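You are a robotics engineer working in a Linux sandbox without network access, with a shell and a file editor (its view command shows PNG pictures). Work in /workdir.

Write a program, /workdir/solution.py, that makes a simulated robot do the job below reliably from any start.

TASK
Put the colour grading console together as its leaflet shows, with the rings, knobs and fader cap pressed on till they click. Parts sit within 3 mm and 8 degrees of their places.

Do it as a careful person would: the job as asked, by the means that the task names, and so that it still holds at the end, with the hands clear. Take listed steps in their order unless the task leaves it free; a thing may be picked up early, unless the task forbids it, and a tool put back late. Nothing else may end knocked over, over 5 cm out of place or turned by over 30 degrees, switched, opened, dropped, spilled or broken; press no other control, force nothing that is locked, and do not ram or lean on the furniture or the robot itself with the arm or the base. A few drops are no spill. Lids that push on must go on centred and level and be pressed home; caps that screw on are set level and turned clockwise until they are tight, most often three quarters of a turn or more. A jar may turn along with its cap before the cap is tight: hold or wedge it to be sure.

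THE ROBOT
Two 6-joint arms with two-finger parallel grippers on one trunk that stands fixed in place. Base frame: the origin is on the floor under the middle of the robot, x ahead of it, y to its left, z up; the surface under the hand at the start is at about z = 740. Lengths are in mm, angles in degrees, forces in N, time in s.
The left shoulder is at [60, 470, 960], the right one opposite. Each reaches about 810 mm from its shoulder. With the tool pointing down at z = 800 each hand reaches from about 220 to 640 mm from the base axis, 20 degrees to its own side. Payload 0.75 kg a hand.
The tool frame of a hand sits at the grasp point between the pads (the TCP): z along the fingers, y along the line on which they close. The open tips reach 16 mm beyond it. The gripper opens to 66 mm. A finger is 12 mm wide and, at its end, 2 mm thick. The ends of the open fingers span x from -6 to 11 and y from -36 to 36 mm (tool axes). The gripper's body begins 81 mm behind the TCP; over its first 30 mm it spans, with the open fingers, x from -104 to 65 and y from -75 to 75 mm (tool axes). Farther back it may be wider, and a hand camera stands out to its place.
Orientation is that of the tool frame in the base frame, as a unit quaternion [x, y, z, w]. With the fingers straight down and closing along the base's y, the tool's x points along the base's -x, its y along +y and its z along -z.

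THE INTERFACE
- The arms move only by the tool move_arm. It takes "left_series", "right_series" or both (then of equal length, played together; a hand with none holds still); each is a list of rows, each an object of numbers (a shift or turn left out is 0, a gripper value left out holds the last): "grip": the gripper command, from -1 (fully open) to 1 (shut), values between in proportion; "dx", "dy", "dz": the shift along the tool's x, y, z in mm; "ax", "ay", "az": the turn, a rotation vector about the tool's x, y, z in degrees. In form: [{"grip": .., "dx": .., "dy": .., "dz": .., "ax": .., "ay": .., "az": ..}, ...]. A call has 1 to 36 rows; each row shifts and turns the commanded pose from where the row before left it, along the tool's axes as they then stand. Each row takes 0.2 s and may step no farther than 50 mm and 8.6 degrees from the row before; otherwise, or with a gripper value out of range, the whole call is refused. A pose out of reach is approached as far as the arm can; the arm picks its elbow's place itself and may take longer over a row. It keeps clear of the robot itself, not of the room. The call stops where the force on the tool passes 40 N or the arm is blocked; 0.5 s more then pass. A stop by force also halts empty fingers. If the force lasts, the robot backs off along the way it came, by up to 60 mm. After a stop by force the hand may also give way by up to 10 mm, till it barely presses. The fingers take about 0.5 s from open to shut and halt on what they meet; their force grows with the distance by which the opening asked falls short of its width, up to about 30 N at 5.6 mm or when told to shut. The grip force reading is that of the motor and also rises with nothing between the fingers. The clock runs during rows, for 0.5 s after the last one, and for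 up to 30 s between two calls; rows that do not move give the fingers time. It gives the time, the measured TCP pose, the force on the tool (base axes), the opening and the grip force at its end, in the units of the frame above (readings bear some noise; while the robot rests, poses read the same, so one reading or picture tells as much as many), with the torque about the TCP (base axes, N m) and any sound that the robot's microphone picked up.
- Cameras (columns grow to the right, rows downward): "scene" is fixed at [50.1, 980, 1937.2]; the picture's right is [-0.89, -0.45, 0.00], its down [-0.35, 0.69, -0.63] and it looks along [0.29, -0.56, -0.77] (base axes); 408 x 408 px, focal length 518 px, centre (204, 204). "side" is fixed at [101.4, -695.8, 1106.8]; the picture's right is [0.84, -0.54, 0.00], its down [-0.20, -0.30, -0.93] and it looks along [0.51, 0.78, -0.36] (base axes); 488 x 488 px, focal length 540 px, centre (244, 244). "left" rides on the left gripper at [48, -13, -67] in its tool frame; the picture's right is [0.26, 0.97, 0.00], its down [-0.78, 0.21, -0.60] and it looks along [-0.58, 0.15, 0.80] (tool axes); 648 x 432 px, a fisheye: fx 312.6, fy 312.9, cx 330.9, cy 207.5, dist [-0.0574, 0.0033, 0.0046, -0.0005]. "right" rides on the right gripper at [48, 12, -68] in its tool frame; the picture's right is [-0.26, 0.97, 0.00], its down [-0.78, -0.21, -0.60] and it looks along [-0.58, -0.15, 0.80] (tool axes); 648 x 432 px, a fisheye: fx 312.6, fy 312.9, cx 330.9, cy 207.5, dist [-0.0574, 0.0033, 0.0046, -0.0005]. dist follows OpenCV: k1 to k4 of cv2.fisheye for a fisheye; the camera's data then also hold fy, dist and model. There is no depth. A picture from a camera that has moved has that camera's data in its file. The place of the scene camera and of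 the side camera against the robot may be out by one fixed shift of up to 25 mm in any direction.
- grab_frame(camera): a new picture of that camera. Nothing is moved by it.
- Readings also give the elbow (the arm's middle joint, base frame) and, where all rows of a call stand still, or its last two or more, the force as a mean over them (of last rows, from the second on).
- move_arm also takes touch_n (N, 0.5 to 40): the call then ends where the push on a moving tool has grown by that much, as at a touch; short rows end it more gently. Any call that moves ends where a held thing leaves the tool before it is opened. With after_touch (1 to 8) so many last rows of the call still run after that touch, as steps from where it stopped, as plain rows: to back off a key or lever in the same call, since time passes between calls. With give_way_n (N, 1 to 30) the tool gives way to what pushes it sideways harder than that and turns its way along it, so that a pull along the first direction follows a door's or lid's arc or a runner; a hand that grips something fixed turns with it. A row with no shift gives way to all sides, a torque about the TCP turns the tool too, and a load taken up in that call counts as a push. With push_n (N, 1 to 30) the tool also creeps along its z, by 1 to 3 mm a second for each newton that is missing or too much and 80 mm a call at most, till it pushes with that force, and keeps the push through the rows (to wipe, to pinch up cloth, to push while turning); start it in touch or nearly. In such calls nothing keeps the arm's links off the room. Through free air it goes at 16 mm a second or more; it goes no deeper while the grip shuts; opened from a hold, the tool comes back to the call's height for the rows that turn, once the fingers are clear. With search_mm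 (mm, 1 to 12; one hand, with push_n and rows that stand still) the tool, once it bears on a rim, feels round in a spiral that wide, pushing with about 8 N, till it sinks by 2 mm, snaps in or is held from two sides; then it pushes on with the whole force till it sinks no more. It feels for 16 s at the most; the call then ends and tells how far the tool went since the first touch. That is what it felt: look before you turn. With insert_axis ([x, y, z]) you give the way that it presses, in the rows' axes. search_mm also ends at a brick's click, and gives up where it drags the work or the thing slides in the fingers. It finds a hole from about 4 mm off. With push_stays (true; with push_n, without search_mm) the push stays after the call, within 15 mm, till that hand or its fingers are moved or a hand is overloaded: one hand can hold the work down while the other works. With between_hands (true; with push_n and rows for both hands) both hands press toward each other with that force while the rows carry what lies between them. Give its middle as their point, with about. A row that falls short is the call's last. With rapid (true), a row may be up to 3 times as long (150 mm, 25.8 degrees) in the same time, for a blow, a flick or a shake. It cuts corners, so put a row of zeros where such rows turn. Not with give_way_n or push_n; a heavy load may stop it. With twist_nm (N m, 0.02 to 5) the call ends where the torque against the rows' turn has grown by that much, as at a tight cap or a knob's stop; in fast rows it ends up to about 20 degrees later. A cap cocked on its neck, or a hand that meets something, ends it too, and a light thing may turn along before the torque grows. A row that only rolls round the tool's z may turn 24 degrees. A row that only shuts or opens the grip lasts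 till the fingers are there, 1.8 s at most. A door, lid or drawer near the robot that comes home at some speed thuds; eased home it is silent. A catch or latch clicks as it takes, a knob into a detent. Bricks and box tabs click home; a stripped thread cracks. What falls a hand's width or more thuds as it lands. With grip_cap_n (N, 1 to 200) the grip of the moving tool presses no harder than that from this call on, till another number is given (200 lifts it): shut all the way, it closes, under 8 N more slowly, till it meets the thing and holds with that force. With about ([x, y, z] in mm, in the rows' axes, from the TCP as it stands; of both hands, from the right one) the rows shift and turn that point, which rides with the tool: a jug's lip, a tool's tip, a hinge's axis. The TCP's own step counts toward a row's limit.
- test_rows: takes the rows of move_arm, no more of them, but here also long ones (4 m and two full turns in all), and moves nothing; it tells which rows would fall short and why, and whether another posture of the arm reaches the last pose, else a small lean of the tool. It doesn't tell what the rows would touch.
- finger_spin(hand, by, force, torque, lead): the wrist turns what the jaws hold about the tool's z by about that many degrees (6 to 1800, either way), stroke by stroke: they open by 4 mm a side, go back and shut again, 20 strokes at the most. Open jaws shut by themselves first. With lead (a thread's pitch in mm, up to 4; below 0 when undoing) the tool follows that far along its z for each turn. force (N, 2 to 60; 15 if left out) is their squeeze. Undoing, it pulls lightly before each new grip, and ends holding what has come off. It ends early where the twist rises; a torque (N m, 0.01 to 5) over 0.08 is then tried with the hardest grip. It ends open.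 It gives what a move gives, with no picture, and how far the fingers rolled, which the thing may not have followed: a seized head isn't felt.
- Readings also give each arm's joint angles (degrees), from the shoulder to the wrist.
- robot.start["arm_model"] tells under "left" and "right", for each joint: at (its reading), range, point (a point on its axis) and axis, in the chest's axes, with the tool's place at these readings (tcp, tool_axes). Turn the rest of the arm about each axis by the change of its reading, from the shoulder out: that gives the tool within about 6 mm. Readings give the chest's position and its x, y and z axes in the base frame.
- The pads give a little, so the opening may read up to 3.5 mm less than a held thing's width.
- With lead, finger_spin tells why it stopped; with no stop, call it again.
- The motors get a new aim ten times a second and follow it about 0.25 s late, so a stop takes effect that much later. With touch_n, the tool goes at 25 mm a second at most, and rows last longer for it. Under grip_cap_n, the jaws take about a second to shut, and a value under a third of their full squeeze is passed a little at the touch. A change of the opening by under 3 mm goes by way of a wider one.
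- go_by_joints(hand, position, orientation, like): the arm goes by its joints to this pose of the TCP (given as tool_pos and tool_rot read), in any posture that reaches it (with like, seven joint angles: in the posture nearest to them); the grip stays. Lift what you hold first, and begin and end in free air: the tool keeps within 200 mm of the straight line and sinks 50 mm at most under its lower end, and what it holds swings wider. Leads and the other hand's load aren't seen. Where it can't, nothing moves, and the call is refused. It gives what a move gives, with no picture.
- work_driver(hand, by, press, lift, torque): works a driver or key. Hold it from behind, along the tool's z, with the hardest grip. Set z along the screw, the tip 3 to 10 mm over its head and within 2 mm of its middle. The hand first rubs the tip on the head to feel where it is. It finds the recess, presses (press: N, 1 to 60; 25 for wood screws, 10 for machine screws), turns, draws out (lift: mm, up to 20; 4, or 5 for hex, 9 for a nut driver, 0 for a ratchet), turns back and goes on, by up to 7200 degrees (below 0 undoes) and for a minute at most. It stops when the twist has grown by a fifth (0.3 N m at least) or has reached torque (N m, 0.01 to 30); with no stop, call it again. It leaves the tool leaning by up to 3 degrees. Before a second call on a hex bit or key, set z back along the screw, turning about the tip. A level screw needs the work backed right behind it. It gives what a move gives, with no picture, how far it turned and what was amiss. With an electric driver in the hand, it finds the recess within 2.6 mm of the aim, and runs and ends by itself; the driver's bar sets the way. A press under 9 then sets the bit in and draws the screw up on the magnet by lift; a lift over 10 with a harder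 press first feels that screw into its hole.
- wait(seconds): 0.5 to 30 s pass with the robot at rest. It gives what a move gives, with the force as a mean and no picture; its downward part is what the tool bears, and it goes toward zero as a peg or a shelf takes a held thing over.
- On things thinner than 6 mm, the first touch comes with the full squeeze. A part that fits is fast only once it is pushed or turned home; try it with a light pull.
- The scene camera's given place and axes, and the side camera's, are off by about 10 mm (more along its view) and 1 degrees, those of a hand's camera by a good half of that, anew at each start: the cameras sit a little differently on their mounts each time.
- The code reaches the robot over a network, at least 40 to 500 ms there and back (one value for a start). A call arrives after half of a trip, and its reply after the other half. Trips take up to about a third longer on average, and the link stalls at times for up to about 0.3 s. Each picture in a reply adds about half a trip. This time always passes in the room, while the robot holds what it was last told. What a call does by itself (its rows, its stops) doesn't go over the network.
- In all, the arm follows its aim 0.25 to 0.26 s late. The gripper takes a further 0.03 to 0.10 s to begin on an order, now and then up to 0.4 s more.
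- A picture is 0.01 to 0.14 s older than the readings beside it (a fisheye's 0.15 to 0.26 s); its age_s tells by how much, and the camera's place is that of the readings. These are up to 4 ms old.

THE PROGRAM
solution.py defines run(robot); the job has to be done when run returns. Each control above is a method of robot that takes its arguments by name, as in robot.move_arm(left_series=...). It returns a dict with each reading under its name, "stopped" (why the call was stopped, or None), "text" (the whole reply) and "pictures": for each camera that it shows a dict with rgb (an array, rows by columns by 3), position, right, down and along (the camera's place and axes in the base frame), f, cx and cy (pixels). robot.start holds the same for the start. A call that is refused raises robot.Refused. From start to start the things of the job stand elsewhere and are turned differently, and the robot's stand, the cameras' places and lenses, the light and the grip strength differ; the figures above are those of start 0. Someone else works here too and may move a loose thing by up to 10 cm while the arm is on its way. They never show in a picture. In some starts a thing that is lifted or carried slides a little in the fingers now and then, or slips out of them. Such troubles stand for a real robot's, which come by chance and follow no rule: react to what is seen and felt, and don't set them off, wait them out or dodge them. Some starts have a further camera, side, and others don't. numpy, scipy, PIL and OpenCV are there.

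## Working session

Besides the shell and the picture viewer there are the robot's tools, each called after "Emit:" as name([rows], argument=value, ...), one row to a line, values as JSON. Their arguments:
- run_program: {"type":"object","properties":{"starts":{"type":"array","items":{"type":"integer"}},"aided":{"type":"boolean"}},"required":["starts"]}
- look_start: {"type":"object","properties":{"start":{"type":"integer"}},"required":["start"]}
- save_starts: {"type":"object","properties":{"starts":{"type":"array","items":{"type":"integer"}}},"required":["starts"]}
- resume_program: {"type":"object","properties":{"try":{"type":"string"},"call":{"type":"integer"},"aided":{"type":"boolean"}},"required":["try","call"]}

Start 0 reads:
time: 0.0
left_tool_pos: [420.7, 762.2, 995.4]
left_tool_rot: [0.0, 1.0, -0.003, -0.005]
left_ft_force: [0.0, -0.5, 0.4]
left_ft_torque: [-0.02, 0.0, 0.0]
left_opening: 65.8
left_finger_force: 0.0
left_joint angles: [-39.0, 22.0, 0.0, 71.9, -0.1, 86.9, -39.0]
left_elbow: [190.6, 575.7, 1214.3]
right_tool_pos: [359.5, -213.3, 995.1]
right_tool_rot: [-0.001, 1.0, -0.004, -0.004]
right_ft_force: [-0.9, 0.2, 0.1]
right_ft_torque: [0.05, -0.02, 0.0]
right_opening: 66.2
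right_finger_force: 0.1
right_joint angles: [40.6, 8.2, 0.0, 92.2, 0.0, 80.4, 40.5]
right_elbow: [137.8, -403.4, 1248.0]
chest position: [-0.0, 0.1, 960.0]
chest axes: [[1.0, 0.0, 0.0], [0.0, 1.0, 0.0], [0.0, 0.0, 1.0]]
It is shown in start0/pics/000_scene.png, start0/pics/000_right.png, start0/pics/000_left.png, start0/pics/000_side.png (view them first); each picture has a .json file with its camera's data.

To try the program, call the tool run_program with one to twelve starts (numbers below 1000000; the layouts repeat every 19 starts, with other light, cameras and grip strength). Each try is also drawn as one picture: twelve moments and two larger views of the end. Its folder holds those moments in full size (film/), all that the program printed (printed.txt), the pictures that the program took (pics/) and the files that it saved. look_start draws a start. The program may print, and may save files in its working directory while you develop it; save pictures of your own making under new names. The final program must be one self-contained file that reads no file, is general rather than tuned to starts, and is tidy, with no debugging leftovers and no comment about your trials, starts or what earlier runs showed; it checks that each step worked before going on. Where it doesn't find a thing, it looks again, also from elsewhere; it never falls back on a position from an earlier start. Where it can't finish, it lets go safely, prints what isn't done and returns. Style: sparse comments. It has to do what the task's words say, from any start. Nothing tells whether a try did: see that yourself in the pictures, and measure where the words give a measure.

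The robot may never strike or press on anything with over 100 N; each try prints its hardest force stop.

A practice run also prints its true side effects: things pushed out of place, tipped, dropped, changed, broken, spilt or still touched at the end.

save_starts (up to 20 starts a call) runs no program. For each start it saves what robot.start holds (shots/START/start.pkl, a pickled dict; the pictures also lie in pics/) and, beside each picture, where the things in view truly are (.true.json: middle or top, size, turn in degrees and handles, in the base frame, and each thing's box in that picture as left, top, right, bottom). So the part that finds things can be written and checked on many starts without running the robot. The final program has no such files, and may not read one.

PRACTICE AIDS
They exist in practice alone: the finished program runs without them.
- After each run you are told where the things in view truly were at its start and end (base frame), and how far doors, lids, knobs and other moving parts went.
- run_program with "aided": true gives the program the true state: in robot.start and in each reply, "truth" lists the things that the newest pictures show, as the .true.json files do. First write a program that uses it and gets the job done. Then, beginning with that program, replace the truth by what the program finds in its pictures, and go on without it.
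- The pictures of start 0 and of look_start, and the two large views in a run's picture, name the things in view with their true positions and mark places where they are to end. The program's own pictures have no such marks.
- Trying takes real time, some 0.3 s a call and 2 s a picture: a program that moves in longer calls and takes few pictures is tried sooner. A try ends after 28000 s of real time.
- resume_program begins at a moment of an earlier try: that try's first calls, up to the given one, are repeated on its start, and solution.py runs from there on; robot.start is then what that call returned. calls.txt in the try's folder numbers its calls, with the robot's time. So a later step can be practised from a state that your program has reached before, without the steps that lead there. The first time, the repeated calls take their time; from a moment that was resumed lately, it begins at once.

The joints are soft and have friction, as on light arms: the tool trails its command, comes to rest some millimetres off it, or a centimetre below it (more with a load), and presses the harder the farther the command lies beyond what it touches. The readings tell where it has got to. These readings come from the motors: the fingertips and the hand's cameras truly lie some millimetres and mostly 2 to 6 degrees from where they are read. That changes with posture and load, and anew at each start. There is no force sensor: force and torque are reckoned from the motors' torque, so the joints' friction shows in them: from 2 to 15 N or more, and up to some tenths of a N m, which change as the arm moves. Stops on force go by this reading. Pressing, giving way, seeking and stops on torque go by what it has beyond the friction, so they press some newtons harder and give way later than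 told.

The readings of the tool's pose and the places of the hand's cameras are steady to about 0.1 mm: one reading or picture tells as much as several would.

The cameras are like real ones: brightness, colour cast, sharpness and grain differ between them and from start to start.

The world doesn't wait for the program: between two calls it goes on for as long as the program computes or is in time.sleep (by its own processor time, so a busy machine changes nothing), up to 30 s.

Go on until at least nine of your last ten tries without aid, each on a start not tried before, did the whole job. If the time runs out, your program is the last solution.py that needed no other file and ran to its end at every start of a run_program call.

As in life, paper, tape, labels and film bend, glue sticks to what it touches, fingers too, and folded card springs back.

```bash
cd /workdir; ls -laR . | head -50; for f in start0/pics/*.json; do echo $f; cat $f; echo; done; nproc; free -g; python3 -V
```

```text
.:
total 16
drwxr-xr-x  4 agent agent 4096 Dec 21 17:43 .
drwxr-xr-x 22 root  root  4096 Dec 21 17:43 ..
drwxr-xr-x  2 agent agent 4096 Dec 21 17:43 pics
drwxr-xr-x  3 agent agent 4096 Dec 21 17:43 start0

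./pics:
total 8
drwxr-xr-x 2 agent agent 4096 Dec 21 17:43 .
drwxr-xr-x 4 agent agent 4096 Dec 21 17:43 ..

./start0:
total 12
drwxr-xr-x 3 agent agent 4096 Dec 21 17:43 .
drwxr-xr-x 4 agent agent 4096 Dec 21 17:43 ..
drwxr-xr-x 2 agent agent 4096 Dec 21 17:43 pics

./start0/pics:
total 1308
drwxr-xr-x 2 agent agent   4096 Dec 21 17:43 .
drwxr-xr-x 3 agent agent   4096 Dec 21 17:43 ..
-rw-r--r-- 1 agent agent    273 Jan  1  1970 000_left.json
-rw-r--r-- 1 agent agent 332670 Jan  1  1970 000_left.png
-rw-r--r-- 1 agent agent    276 Jan  1  1970 000_right.json
-rw-r--r-- 1 agent agent 354726 Jan  1  1970 000_right.png
-rw-r--r-- 1 agent agent    193 Jan  1  1970 000_scene.json
-rw-r--r-- 1 agent agent 262818 Jan  1  1970 000_scene.png
-rw-r--r-- 1 agent agent    197 Jan  1  1970 000_side.json
-rw-r--r-- 1 agent agent 355494 Jan  1  1970 000_side.png
start0/pics/000_left.json
{"position": [373.8, 749.4, 1063.3], "right": [-0.2559, 0.9667, -0.0055], "down": [0.782, 0.2104, 0.5868], "along": [0.5684, 0.1458, -0.8097], "f": 312.6, "cx": 330.9, "cy": 207.5, "fy": 312.9, "dist": [-0.0574, 0.0033, 0.0046, -0.0005], "model": "fisheye", "age_s": 0.193}
start0/pics/000_right.json
{"position": [312.5, -200.2, 1064.0], "right": [0.2548, 0.9669, -0.0102], "down": [0.7807, -0.1995, 0.5923], "along": [0.5707, -0.1589, -0.8057], "f": 312.6, "cx": 330.9, "cy": 207.5, "fy": 312.9, "dist": [-0.0574, 0.0033, 0.0046, -0.0005], "model": "fisheye", "age_s": 0.229}
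start0/pics/000_scene.json
{"position": [50.1, 980.0, 1937.2], "right": [-0.891, -0.4541, 0.0], "down": [-0.3516, 0.69, -0.6327], "along": [0.2873, -0.5637, -0.7744], "f": 517.8, "cx": 204.0, "cy": 204.0, "age_s": 0.033}
start0/pics/000_side.json
{"position": [101.4, -695.8, 1106.8], "right": [0.8393, -0.5437, 0.0], "down": [-0.1967, -0.3037, -0.9322], "along": [0.5068, 0.7824, -0.3618], "f": 539.8, "cx": 244.0, "cy": 244.0, "age_s": 0.024}
2
               total        used        free      shared  buff/cache   available
Mem:               3           0           3           0           0           3
Swap:              0           0           0
Python 3.13.15
```

View /workdir/start0/pics/000_scene.png

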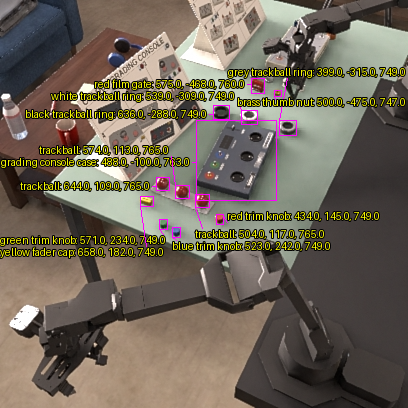

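View /workdir/start0/pics/000_right.png

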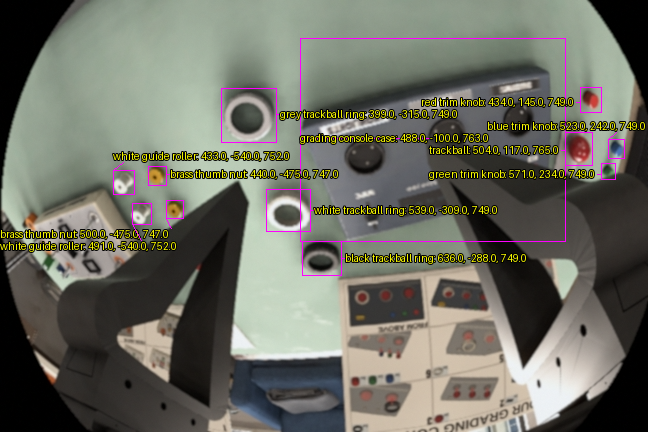

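View /workdir/start0/pics/000_left.png

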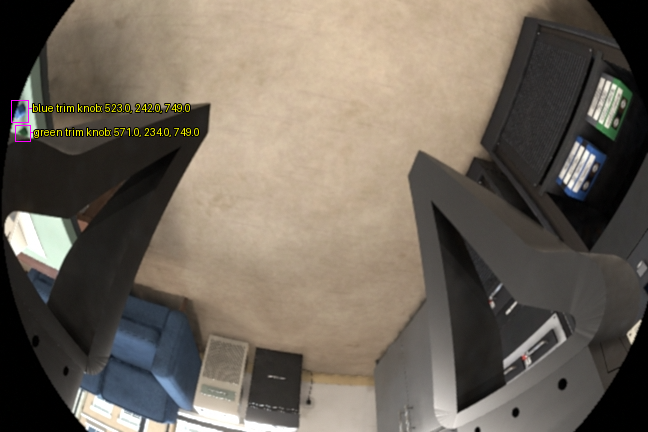

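View /workdir/start0/pics/000_side.png

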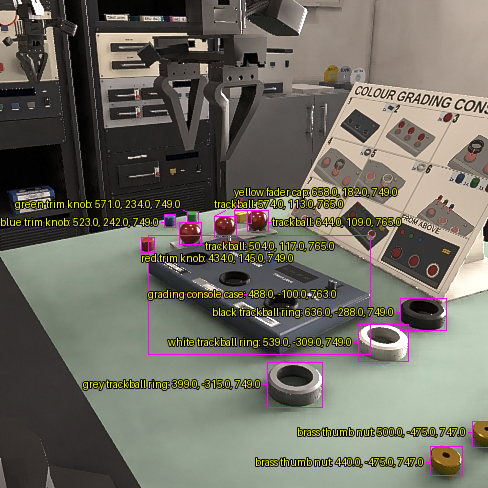

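Emit:
save_starts(starts=[0,1,2,3,4,5,6,7,8,9,10,11,12,13,14,15,16,17,18])

```text
shots/0: start.pkl, pics/000_scene.true.json, pics/000_right.true.json, pics/000_left.true.json, pics/000_side.true.json
shots/1: start.pkl, pics/000_scene.true.json, pics/000_right.true.json, pics/000_left.true.json, pics/000_side.true.json
shots/2: start.pkl, pics/000_scene.true.json, pics/000_right.true.json, pics/000_left.true.json, pics/000_side.true.json
shots/3: start.pkl, pics/000_scene.true.json, pics/000_right.true.json, pics/000_left.true.json, pics/000_side.true.json
shots/4: start.pkl, pics/000_scene.true.json, pics/000_right.true.json, pics/000_left.true.json, pics/000_side.true.json
shots/5: start.pkl, pics/000_scene.true.json, pics/000_right.true.json, pics/000_left.true.json, pics/000_side.true.json
shots/6: start.pkl, pics/000_scene.true.json, pics/000_right.true.json, pics/000_left.true.json, pics/000_side.true.json
shots/7: start.pkl, pics/000_scene.true.json, pics/000_right.true.json, pics/000_left.true.json, pics/000_side.true.json
shots/8: start.pkl, pics/000_scene.true.json, pics/000_right.true.json, pics/000_left.true.json, pics/000_side.true.json
shots/9: start.pkl, pics/000_scene.true.json, pics/000_right.true.json, pics/000_left.true.json, pics/000_side.true.json
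shots/10: start.pkl, pics/000_scene.true.json, pics/000_right.true.json, pics/000_left.true.json, pics/000_side.true.json
shots/11: start.pkl, pics/000_scene.true.json, pics/000_right.true.json, pics/000_left.true.json, pics/000_side.true.json
shots/12: start.pkl, pics/000_scene.true.json, pics/000_right.true.json, pics/000_left.true.json, pics/000_side.true.json
shots/13: start.pkl, pics/000_scene.true.json, pics/000_right.true.json, pics/000_left.true.json, pics/000_side.true.json
shots/14: start.pkl, pics/000_scene.true.json, pics/000_right.true.json, pics/000_left.true.json, pics/000_side.true.json
shots/15: start.pkl, pics/000_scene.true.json, pics/000_right.true.json, pics/000_left.true.json, pics/000_side.true.json
shots/16: start.pkl, pics/000_scene.true.json, pics/000_right.true.json, pics/000_left.true.json, pics/000_side.true.json
shots/17: start.pkl, pics/000_scene.true.json, pics/000_right.true.json, pics/000_left.true.json, pics/000_side.true.json
shots/18: start.pkl, pics/000_scene.true.json, pics/000_right.true.json, pics/000_left.true.json, pics/000_side.true.json
```

```bash
cd /workdir; ls -R shots/0; cat shots/0/pics/000_scene.true.json; echo; python3 -c "
import pickle
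d=pickle.load(open('shots/0/start.pkl','rb'))
for k,v in d.items():
    if k=='pictures':
        for c,p in v.items(): print(c,{a:(b.shape if hasattr(b,'shape') else b) for a,b in p.items()})
    else: print(k,v)
"; pip list 2>/dev/null
```

```text
shots/0:
pics
start.pkl

shots/0/pics:
000_left.json
000_left.png
000_left.true.json
000_right.json
000_right.png
000_right.true.json
000_scene.json
000_scene.png
000_scene.true.json
000_side.json
000_side.png
000_side.true.json
{"time_s": 0.0, "things": [{"name": "grading console case", "centre": [488.0, -100.0, 763.0], "size": [300.0, 170.0, 46.0], "yaw": -84.0, "tilt": 0, "foot_top_z": [740.0, 786.0], "box": [196, 120, 276, 200]}, {"name": "trackball", "centre": [504.0, 117.0, 765.0], "size": [40.0, 40.0, 40.0], "yaw": -93.0, "tilt": 0, "foot_top_z": [745.0, 785.0], "box": [195, 194, 209, 207]}, {"name": "trackball", "centre": [574.0, 113.0, 765.0], "size": [40.0, 40.0, 40.0], "yaw": -93.0, "tilt": 0, "foot_top_z": [745.0, 785.0], "box": [175, 185, 189, 198]}, {"name": "trackball", "centre": [644.0, 109.0, 765.0], "size": [40.0, 40.0, 40.0], "yaw": -93.0, "tilt": 0, "foot_top_z": [745.0, 785.0], "box": [156, 177, 169, 190]}, {"name": "black trackball ring", "centre": [636.0, -288.0, 749.0], "size": [57.0, 57.0, 18.0], "yaw": 94.0, "tilt": 0, "foot_top_z": [740.0, 758.0], "box": [213, 105, 229, 119]}, {"name": "grey trackball ring", "centre": [399.0, -315.0, 749.0], "size": [57.0, 57.0, 18.0], "yaw": 110.0, "tilt": 0, "foot_top_z": [740.0, 758.0], "box": [279, 120, 296, 135]}, {"name": "white trackball ring", "centre": [539.0, -309.0, 749.0], "size": [57.0, 57.0, 18.0], "yaw": 102.0, "tilt": 0, "foot_top_z": [740.0, 758.0], "box": [241, 110, 257, 124]}, {"name": "red trim knob", "centre": [434.0, 145.0, 749.0], "size": [22.0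, 22.0, 19.0], "yaw": 115.0, "tilt": 0, "foot_top_z": [740.0, 759.0], "box": [216, 214, 223, 224]}, {"name": "green trim knob", "centre": [571.0, 234.0, 749.0], "size": [22.0, 22.0, 19.0], "yaw": 87.0, "tilt": 0, "foot_top_z": [740.0, 759.0], "box": [159, 219, 167, 229]}, {"name": "blue trim knob", "centre": [523.0, 242.0, 749.0], "size": [22.0, 22.0, 19.0], "yaw": 87.0, "tilt": 0, "foot_top_z": [740.0, 759.0], "box": [172, 227, 180, 237]}, {"name": "yellow fader cap", "centre": [658.0, 182.0, 749.0], "size": [34.0, 16.0, 19.0], "yaw": 6.0, "tilt": 0, "foot_top_z": [740.0, 759.0], "box": [140, 196, 153, 206]}, {"name": "brass thumb nut", "centre": [440.0, -475.0, 747.0], "size": [25.0, 25.0, 14.0], "yaw": 90.0, "tilt": 0, "foot_top_z": [740.0, 754.0]}, {"name": "brass thumb nut", "centre": [500.0, -475.0, 747.0], "size": [25.0, 25.0, 14.0], "yaw": 90.0, "tilt": 0, "foot_top_z": [740.0, 754.0], "box": [274, 90, 281, 96]}, {"name": "red film gate", "centre": [575.0, -468.0, 760.0], "size": [46.0, 14.0, 40.0], "yaw": -5.0, "tilt": 0, "foot_top_z": [740.0, 780.0], "box": [251, 78, 264, 93]}, {"name": "white guide roller", "centre": [433.0, -540.0, 752.0], "size": [23.0, 24.0, 24.0], "yaw": -90.0, "tilt": 0, "foot_top_z": [740.0, 764.0]}, {"name": "white guide roller", "centre": [491.0, -540.0, 752.0], "size": [23.0, 24.0, 24.0], "yaw": -90.0, "tilt": 0, "foot_top_z": [740.0, 764.0]}]}
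stopped None
text time: 0.0
left_tool_pos: [420.7, 762.2, 995.4]
left_tool_rot: [0.0, 1.0, -0.003, -0.005]
left_ft_force: [0.0, -0.5, 0.4]
left_ft_torque: [-0.02, 0.0, 0.0]
left_opening: 65.8
left_finger_force: 0.0
left_joint angles: [-39.0, 22.0, 0.0, 71.9, -0.1, 86.9, -39.0]
left_elbow: [190.6, 575.7, 1214.3]
right_tool_pos: [359.5, -213.3, 995.1]
right_tool_rot: [-0.001, 1.0, -0.004, -0.004]
right_ft_force: [-0.9, 0.2, 0.1]
right_ft_torque: [0.05, -0.02, 0.0]
right_opening: 66.2
right_finger_force: 0.1
right_joint angles: [40.6, 8.2, 0.0, 92.2, 0.0, 80.4, 40.5]
right_elbow: [137.8, -403.4, 1248.0]
chest position: [-0.0, 0.1, 960.0]
chest axes: [[1.0, 0.0, 0.0], [0.0, 1.0, 0.0], [0.0, 0.0, 1.0]]
time 0.0
left_tool_pos [420.7, 762.2, 995.4]
left_tool_rot [0.0, 1.0, -0.003, -0.005]
left_ft_force [0.0, -0.5, 0.4]
left_ft_torque [-0.02, 0.0, 0.0]
left_opening 65.8
left_finger_force 0.0
left_joint angles [-39.0, 22.0, 0.0, 71.9, -0.1, 86.9, -39.0]
left_elbow [190.6, 575.7, 1214.3]
right_tool_pos [359.5, -213.3, 995.1]
right_tool_rot [-0.001, 1.0, -0.004, -0.004]
right_ft_force [-0.9, 0.2, 0.1]
right_ft_torque [0.05, -0.02, 0.0]
right_opening 66.2
right_finger_force 0.1
right_joint angles [40.6, 8.2, 0.0, 92.2, 0.0, 80.4, 40.5]
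right_elbow [137.8, -403.4, 1248.0]
chest position [-0.0, 0.1, 960.0]
chest axes [[1.0, 0.0, 0.0], [0.0, 1.0, 0.0], [0.0, 0.0, 1.0]]
scene {'position': (3,), 'right': (3,), 'down': (3,), 'along': (3,), 'f': 517.8, 'cx': 204.0, 'cy': 204.0, 'age_s': 0.033, 'rgb': (408, 408, 3)}
right {'position': (3,), 'right': (3,), 'down': (3,), 'along': (3,), 'f': 312.6, 'cx': 330.9, 'cy': 207.5, 'fy': 312.9, 'dist': (4,), 'model': 'fisheye', 'age_s': 0.229, 'rgb': (432, 648, 3)}
left {'position': (3,), 'right': (3,), 'down': (3,), 'along': (3,), 'f': 312.6, 'cx': 330.9, 'cy': 207.5, 'fy': 312.9, 'dist': (4,), 'model': 'fisheye', 'age_s': 0.193, 'rgb': (432, 648, 3)}
side {'position': (3,), 'right': (3,), 'down': (3,), 'along': (3,), 'f': 539.8, 'cx': 244.0, 'cy': 244.0, 'age_s': 0.024, 'rgb': (488, 488, 3)}
arm_model {'left': {'at': [-38.98, 22.01, 0.0, 71.9, -0.06, 86.88, -38.98], 'range': [[-175.0, 175.0], [-104.0, 70.0], [0.0, 0.0], [2.0, 178.0], [-175.0, 175.0], [-105.0, 126.0], [-175.0, 175.0]], 'point': [[60.0, 470.0, -48.1], [60.0, 470.0, 0.0], [60.0, 470.0, 0.0], [190.3, 575.5, 255.8], [345.4, 701.0, 242.2], [423.0, 763.7, 235.4], [421.8, 762.9, 130.6]], 'axis': [[0.0, 0.0, -1.0], [-0.629, 0.7774, 0.0], [0.0, 0.0, 0.0], [-0.629, 0.7774, 0.0], [-0.7756, -0.6275, 0.0682], [-0.629, 0.7774, 0.0011], [0.0114, 0.0078, 0.9999]], 'slides': [False, False, False, False, False, False, False], 'tcp': [420.8, 762.2, 35.6], 'tool_axes': [[-0.9999, -0.0006, 0.0107], [-0.0007, 1.0, -0.0078], [-0.0106, -0.0078, -0.9999]]}, 'right': {'at': [40.62, 8.16, 0.0, 92.16, -0.01, 80.37, 40.47], 'range': [[-175.0, 175.0], [-104.0, 70.0], [0.0, 0.0], [2.0, 178.0], [-175.0, 175.0], [-105.0, 126.0], [-175.0, 175.0]], 'point': [[60.0, -470.0, -48.0], [60.0, -470.0, 0.0], [60.0, -470.0, 0.0], [137.1, -403.9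, 288.5], [286.4, -275.8, 252.7], [361.1, -211.8, 234.8], [360.1, -212.6, 130.1]], 'axis': [[0.0, 0.0, 1.0], [-0.651, 0.759, 0.0], [0.0, 0.0, 0.0], [-0.651, 0.759, 0.0], [0.7468, 0.6405, -0.179], [-0.6511, 0.759, -0.0001], [-0.009, -0.0079, -0.9999]], 'slides': [False, False, False, False, False, False, False], 'tcp': [359.4, -213.3, 35.1], 'tool_axes': [[-1.0, -0.0017, 0.0082], [-0.0018, 1.0, -0.0079], [-0.0082, -0.0079, -0.9999]]}}
```

```bash
cd /workdir; mkdir -p tmp; cat > tools.py <<'E'
import pickle, json, numpy as np, cv2
from PIL import Image
def load(s): return pickle.load(open(f'/workdir/shots/{s}/start.pkl','rb'))
def truth(s):
    import glob
    out={}
    for f in glob.glob(f'/workdir/shots/{s}/pics/*.true.json'):
        for t in json.load(open(f))['things']:
            out[(t['name'],tuple(t['centre']))]=t
    return list(out.values())
def sheet(ims, cols, path, scale=1):
    h=max(i.shape[0] for i in ims); w=max(i.shape[1] for i in ims)
    rows=(len(ims)+cols-1)//cols
    S=np.zeros((rows*h,cols*w,3),np.uint8)
    for k,i in enumerate(ims):
        S[k//cols*h:k//cols*h+i.shape[0],k%cols*w:k%cols*w+i.shape[1]]=i
    if scale!=1: S=cv2.resize(S,None,fx=scale,fy=scale,interpolation=cv2.INTER_CUBIC if scale>1 else cv2.INTER_AREA)
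    Image.fromarray(S).save(path)
E
python3 -c "
from tools import *
for s in range(19):
    d=load(s); print(s, d['left_tool_pos'], d['right_tool_pos'], d['chest position'], d['scene']['position'].round())
    for t in sorted(truth(s),key=lambda t:t['name']):
        if any(k in t['name'] for k in ['grading','track','trim','fader']): print('    ',t['name'],t['centre'],t['size'],t['yaw'], {k:v for k,v in t.items() if k not in ('name','centre','size','yaw','tilt','foot_top_z','box')} or '')
" | head -80
python3 -c "
from tools import *
sheet([load(s)['scene']['rgb'] for s in range(12)],4,'tmp/a.png')
sheet([load(0)['side']['rgb'][60:330,280:]],1,'tmp/b.png',4)
"
```

```text
Traceback (most recent call last):
  File "<string>", line 4, in <module>
    d=load(s); print(s, d['left_tool_pos'], d['right_tool_pos'], d['chest position'], d['scene']['position'].round())
                                                                                      ~^^^^^^^^^
KeyError: 'scene'
Traceback (most recent call last):
  File "<string>", line 3, in <module>
    sheet([load(s)['scene']['rgb'] for s in range(12)],4,'tmp/a.png')
           ~~~~~~~^^^^^^^^^
KeyError: 'scene'
```

View /workdir/tmp/a.png

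```text
The path /workdir/tmp/a.png does not exist. Please provide a valid path.
```

View /workdir/tmp/b.png

```text
The path /workdir/tmp/b.png does not exist. Please provide a valid path.
```

```bash
cd /workdir; python3 -c "
from tools import *
for s in range(19):
    d=load(s); print(s, d['left_tool_pos'], d['right_tool_pos'], d['chest position'], d['pictures']['scene']['position'].round(), list(d['pictures']))
    print('    ', '; '.join('%s %s %s'%(t['name'].split()[0]+t['name'].split()[-1][0],[int(x) for x in t['centre']],int(t['yaw'])) for t in sorted(truth(s),key=lambda t:t['name'].split()[-1]) if any(k in t['name'] for k in ['grading','track','trim','fader'])))
print(set(t['name'] for s in range(19) for t in truth(s)))
print(set((t['name'],tuple(t['size'])) for s in range(19) for t in truth(s)))
"
python3 -c "
from tools import *
sheet([load(s)['pictures']['scene']['rgb'] for s in range(12)],4,'tmp/a.png')
sheet([load(0)['pictures']['side']['rgb'][60:330,280:]],1,'tmp/b.png',4)
"
```

```text
0 [420.7, 762.2, 995.4] [359.5, -213.3, 995.1] [-0.0, 0.1, 960.0] [  50.  980. 1937.] ['scene', 'right', 'left', 'side']
     yellowc [658, 182, 749] 6; gradingc [488, -100, 763] -84; redk [434, 145, 749] 115; greenk [571, 234, 749] 87; bluek [523, 242, 749] 87; blackr [636, -288, 749] 94; greyr [399, -315, 749] 110; whiter [539, -309, 749] 102; trackballt [504, 117, 765] -93; trackballt [574, 113, 765] -93; trackballt [644, 109, 765] -93
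1 [342.5, 90.1, 1009.1] [311.4, -169.4, 1078.9] [0.2, 0.1, 959.9] [ 386. -662. 1434.] ['scene', 'right', 'left', 'side']
     yellowc [690, 153, 749] -23; gradingc [481, -88, 763] -100; redk [527, 234, 749] 53; greenk [622, 129, 749] 106; bluek [445, 199, 749] 87; blackr [624, -304, 749] 98; greyr [412, -320, 749] 111; whiter [544, -337, 749] 88; trackballt [388, 125, 765] -92; trackballt [458, 122, 765] -92; trackballt [528, 120, 765] -92
2 [328.7, 132.3, 1051.4] [317.6, -157.5, 1089.6] [-0.2, 0.0, 960.0] [ 183. -715. 1394.] ['scene', 'right', 'left', 'side']
     yellowc [536, 242, 749] -4; gradingc [537, -79, 763] -92; redk [495, 192, 749] 96; greenk [562, 201, 749] 92; bluek [440, 192, 749] 70; blackr [644, -348, 749] 88; greyr [309, -248, 749] 75; whiter [398, -307, 749] 81; trackballt [398, 132, 765] -89; trackballt [468, 133, 765] -89; trackballt [538, 134, 765] -89
3 [327.7, 135.3, 1048.7] [261.9, -125.3, 1079.6] [0.1, -0.1, 960.1] [ 280. -895. 1723.] ['scene', 'right', 'left', 'side']
     yellowc [529, 231, 749] 2; gradingc [547, -92, 763] -80; redk [643, 198, 749] 125; greenk [577, 202, 749] 77; bluek [358, 103, 749] 94; blackr [621, -339, 749] 79; greyr [332, -270, 749] 97; whiter [486, -343, 749] 104; trackballt [437, 131, 765] -95; trackballt [507, 126, 765] -95; trackballt [576, 120, 765] -95
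4 [344.2, 698.3, 1047.1] [317.1, -157.9, 1091.4] [-0.2, -0.0, 959.9] [ 220. -866. 1737.] ['scene', 'right', 'left', 'side']
     yellowc [621, 200, 749] 22; gradingc [505, -86, 763] -78; redk [559, 233, 749] 103; greenk [515, 211, 749] 75; bluek [438, 232, 749] 110; blackr [688, -298, 749] 106; greyr [411, -319, 749] 110; whiter [549, -346, 749] 69; trackballt [465, 128, 765] -91; trackballt [535, 127, 765] -91; trackballt [605, 126, 765] -91
5 [341.0, 699.0, 991.9] [264.0, -120.1, 1083.0] [0.0, -0.0, 959.9] [ -60.  917. 1877.] ['scene', 'right', 'left', 'side']
     yellowc [622, 220, 749] 1; gradingc [504, -76, 763] -88; redk [472, 226, 749] 86; greenk [520, 203, 749] 68; bluek [432, 197, 749] 79; blackr [634, -309, 749] 70; greyr [446, -344, 749] 84; whiter [546, -346, 749] 97; trackballt [457, 127, 765] -88; trackballt [527, 130, 765] -88; trackballt [597, 133, 765] -88
6 [331.7, 125.3, 1035.7] [328.2, -133.7, 1045.8] [0.1, -0.0, 959.9] [ 224.  632. 1329.] ['scene', 'right', 'left', 'side']
     yellowc [550, 278, 749] 2; gradingc [518, -43, 763] -74; redk [429, 233, 749] 122; greenk [628, 284, 749] 110; bluek [494, 269, 749] 66; blackr [685, -282, 749] 89; greyr [449, -280, 749] 79; whiter [584, -285, 749] 117; trackballt [506, 175, 765] -90; trackballt [576, 175, 765] -90; trackballt [646, 175, 765] -90
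7 [282.1, 69.2, 1083.8] [324.3, -142.7, 1025.6] [0.0, -0.0, 960.0] [ 297. -658. 1425.] ['scene', 'right', 'left', 'side']
     yellowc [617, 239, 749] -42; gradingc [532, -95, 763] -104; redk [384, 117, 749] 60; greenk [663, 161, 749] 72; bluek [414, 198, 749] 108; blackr [629, -332, 749] 99; greyr [326, -292, 749] 113; whiter [497, -322, 749] 78; trackballt [462, 126, 765] -90; trackballt [532, 126, 765] -90; trackballt [602, 126, 765] -90
8 [420.6, 761.8, 991.4] [330.0, -128.6, 1057.1] [-0.1, -0.0, 959.9] [ 126. 1161. 1810.] ['scene', 'right', 'left', 'side']
     yellowc [611, 225, 749] -6; gradingc [514, -91, 763] -94; redk [507, 217, 749] 80; greenk [550, 208, 749] 104; bluek [433, 234, 749] 60; blackr [696, -292, 749] 81; greyr [328, -226, 749] 108; whiter [544, -351, 749] 70; trackballt [451, 113, 765] -84; trackballt [521, 121, 765] -84; trackballt [590, 129, 765] -84
9 [418.1, 765.4, 1005.7] [320.3, -151.7, 1033.3] [0.0, 0.1, 960.1] [ 108.  711. 1714.] ['scene', 'right', 'left', 'side']
     yellowc [683, 172, 749] -43; gradingc [497, -95, 763] -100; redk [506, 234, 749] 115; greenk [573, 190, 749] 77; bluek [352, 87, 749] 87; blackr [664, -211, 749] 92; greyr [402, -321, 749] 83; whiter [563, -322, 749] 62; trackballt [466, 133, 765] -93; trackballt [536, 129, 765] -93; trackballt [606, 125, 765] -93
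10 [280.9, 72.2, 1084.3] [367.9, -198.2, 1009.5] [0.0, 0.1, 960.1] [  95.  520. 1875.] ['scene', 'right', 'left', 'side']
     yellowc [674, 196, 749] 6; gradingc [504, -103, 763] -96; redk [400, 143, 749] 54; greenk [583, 199, 749] 84; bluek [501, 222, 749] 53; blackr [657, -262, 749] 61; greyr [352, -240, 749] 86; whiter [486, -305, 749] 90; trackballt [485, 121, 765] -93; trackballt [555, 117, 765] -93; trackballt [625, 113, 765] -93
11 [423.7, 760.8, 1005.6] [363.4, -207.3, 1055.9] [0.0, -0.1, 960.0] [ 234.  826. 1681.] ['scene', 'right', 'left', 'side']
     yellowc [688, 210, 749] -5; gradingc [477, -95, 763] -79; redk [488, 204, 749] 104; greenk [542, 187, 749] 104; bluek [549, 237, 749] 57; blackr [651, -289, 749] 92; greyr [419, -325, 749] 91; whiter [565, -334, 749] 74; trackballt [477, 122, 765] -89; trackballt [547, 124, 765] -89; trackballt [617, 126, 765] -89
12 [390.8, 148.3, 962.3] [324.7, -141.1, 1008.3] [0.1, 0.2, 960.1] [ 979.  266. 1460.] ['scene', 'right', 'left', 'side']
     yellowc [620, 224, 749] -30; gradingc [488, -106, 763] -94; redk [439, 228, 749] 72; greenk [540, 236, 749] 112; bluek [413, 95, 749] 67; blackr [676, -240, 749] 95; greyr [326, -256, 749] 85; whiter [585, -328, 749] 110; trackballt [531, 129, 765] -99; trackballt [600, 118, 765] -99; trackballt [669, 107, 765] -99
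13 [339.3, 100.2, 1006.3] [304.1, -181.6, 1084.0] [-0.2, -0.1, 960.0] [ 224. -569. 1473.] ['scene', 'right', 'left', 'side']
     yellowc [633, 138, 749] 14; gradingc [537, -87, 763] -77; redk [488, 190, 749] 105; greenk [620, 181, 749] 81; bluek [374, 61, 749] 51; blackr [613, -308, 749] 73; greyr [320, -198, 749] 74; whiter [447, -331, 749] 124; trackballt [391, 128, 765] -89; trackballt [461, 129, 765] -89; trackballt [531, 131, 765] -89
14 [342.0, 695.9, 973.2] [269.3, -107.0, 1075.4] [-0.0, 0.1, 960.0] [ 148.  668. 1731.] ['scene', 'right', 'left', 'side']
     yellowc [601, 230, 749] -12; gradingc [540, -93, 763] -101; redk [523, 213, 749] 79; greenk [643, 187, 749] 73; bluek [384, 110, 749] 82; blackr [629, -321, 749] 68; greyr [390, -324, 749] 99; whiter [487, -326, 749] 81; trackballt [460, 122, 765] -87; trackballt [530, 126, 765] -87; trackballt [600, 129, 765] -87
15 [283.9, 61.6, 1058.9] [314.2, -163.3, 1056.7] [-0.1, 0.1, 960.1] [ 294.  546. 1460.] ['scene', 'right', 'left', 'side']
     yellowc [679, 135, 749] -12; gradingc [502, -99, 763] -87; redk [502, 200, 749] 100; greenk [628, 87, 749] 90; bluek [545, 237, 749] 88; blackr [693, -286, 749] 69; greyr [316, -211, 749] 87; whiter [589, -312, 749] 61; trackballt [382, 111, 765] -83; trackballt [452, 120, 765] -83; trackballt [521, 128, 765] -83
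16 [347.1, 693.1, 1038.3] [320.5, -150.8, 1054.6] [0.1, -0.1, 960.0] [ 160.  665. 1716.] ['scene', 'right', 'left', 'side']
     yellowc [616, 223, 749] -21; gradingc [514, -94, 763] -86; redk [521, 219, 749] 97; greenk [645, 168, 749] 103; bluek [352, 88, 749] 89; blackr [613, -331, 749] 94; greyr [443, -341, 749] 87; whiter [533, -333, 749] 83; trackballt [433, 112, 765] -85; trackballt [503, 118, 765] -85; trackballt [573, 124, 765] -85
17 [400.0, 122.1, 961.4] [462.2, -282.7, 986.5] [0.1, -0.1, 959.8] [ 733.  486. 1488.] ['scene', 'right', 'left', 'side']
     yellowc [610, 229, 749] -14; gradingc [503, -95, 763] -86; redk [525, 201, 749] 91; greenk [614, 181, 749] 78; bluek [439, 215, 749] 114; blackr [672, -313, 749] 67; greyr [357, -313, 749] 122; whiter [514, -306, 749] 69; trackballt [421, 109, 765] -85; trackballt [491, 114, 765] -85; trackballt [561, 120, 765] -85
18 [345.0, 693.8, 985.1] [314.5, -163.4, 1069.1] [0.0, -0.1, 960.0] [ 618. -697. 1402.] ['scene', 'right', 'left', 'side']
     yellowc [529, 232, 749] -19; gradingc [553, -90, 763] -93; redk [382, 102, 749] 64; greenk [632, 177, 749] 62; bluek [456, 193, 749] 108; blackr [619, -326, 749] 121; greyr [374, -216, 749] 60; whiter [518, -345, 749] 106; trackballt [445, 120, 765] -90; trackballt [515, 120, 765] -90; trackballt [585, 120, 765] -90
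{'brass thumb nut', 'trackball', 'blue trim knob', 'ball rest', 'grading console case', 'grey trackball ring', 'red film gate', 'green trim knob', 'white guide roller', 'black trackball ring', 'yellow fader cap', 'red trim knob', 'white trackball ring'}
{('red trim knob', (22.0, 22.0, 19.0)), ('yellow fader cap', (34.0, 16.0, 19.0)), ('blue trim knob', (22.0, 22.0, 19.0)), ('black trackball ring', (57.0, 57.0, 18.0)), ('brass thumb nut', (25.0, 25.0, 14.0)), ('grading console case', (300.0, 170.0, 46.0)), ('white trackball ring', (57.0, 57.0, 18.0)), ('green trim knob', (22.0, 22.0, 19.0)), ('red film gate', (46.0, 14.0, 40.0)), ('trackball', (40.0, 40.0, 40.0)), ('ball rest', (52.0, 200.0, 9.0)), ('grey trackball ring', (57.0, 57.0, 18.0)), ('white guide roller', (23.0, 24.0, 24.0))}
```

View /workdir/tmp/a.png

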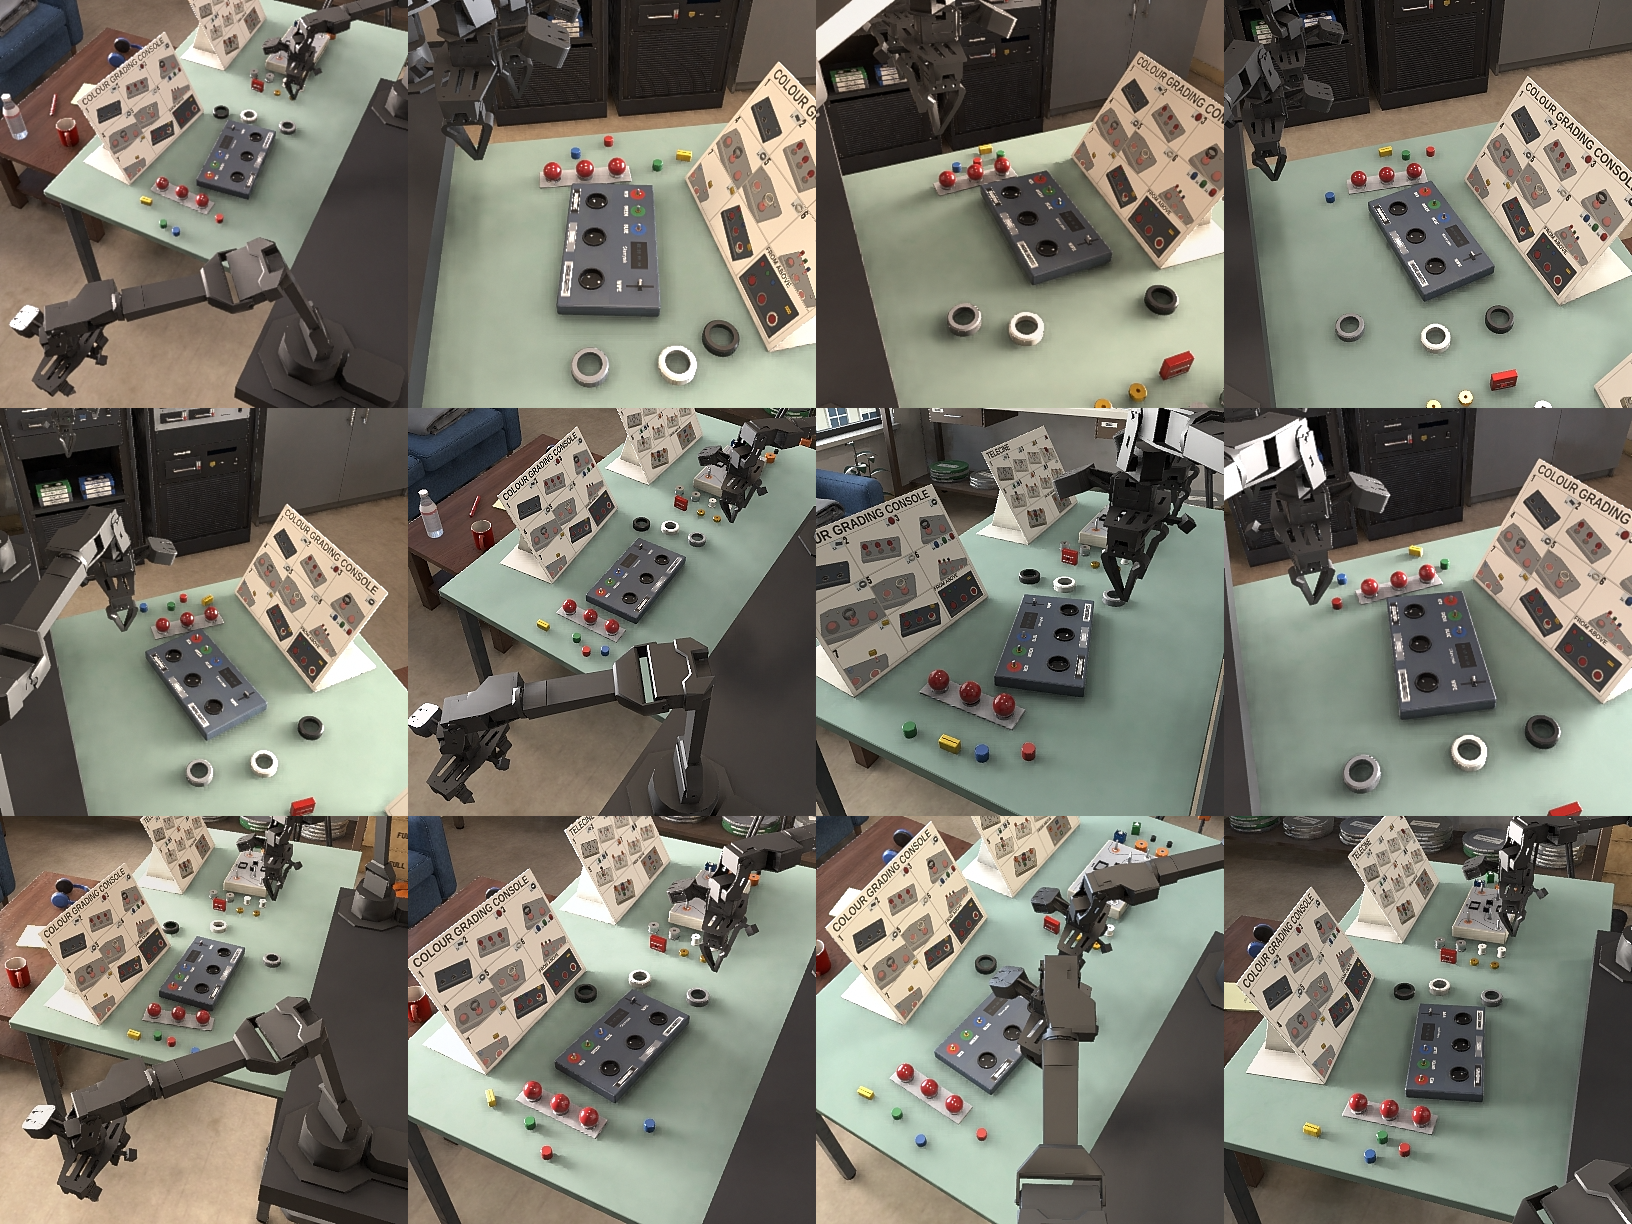

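View /workdir/tmp/b.png

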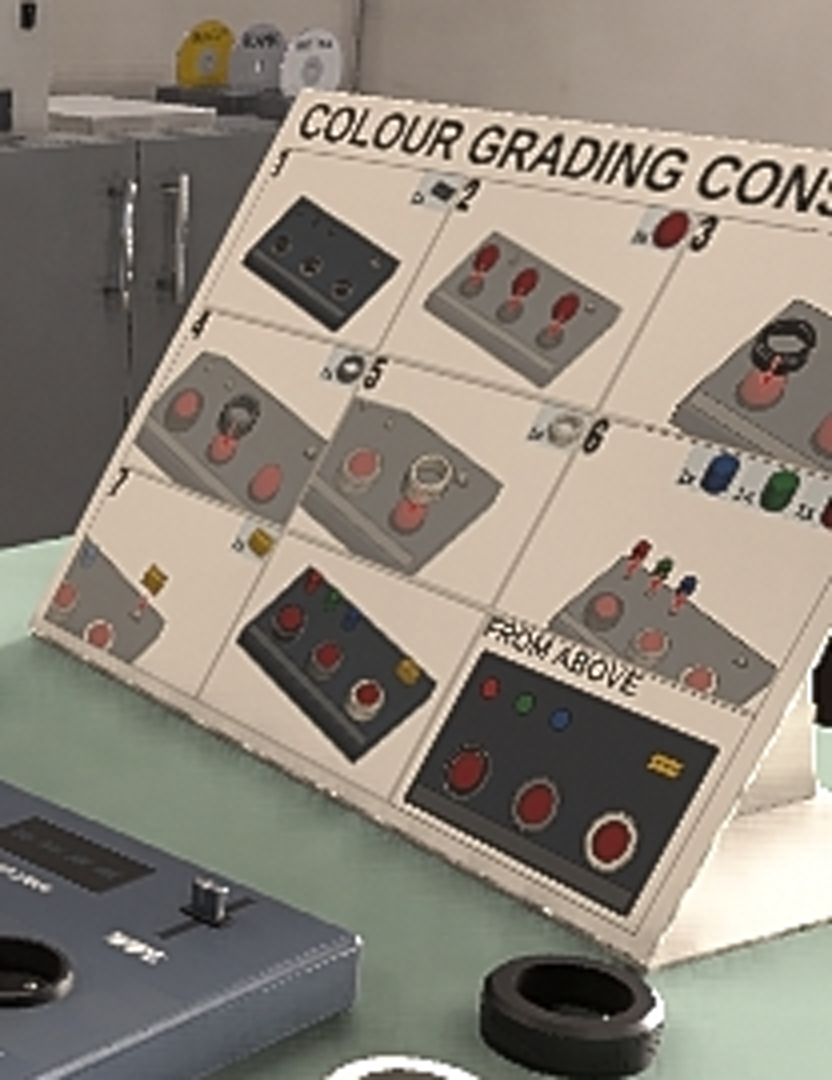

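```bash
cd /workdir; python3 -c "
from tools import *
sheet([load(s)['pictures']['side']['rgb'] for s in range(12)],4,'tmp/a.png')
sheet([load(s)['pictures']['right']['rgb'] for s in range(9)],3,'tmp/b.png')
sheet([load(s)['pictures']['scene']['rgb'] for s in range(12,19)],4,'tmp/c.png')
"
```

```text
(no output)
```

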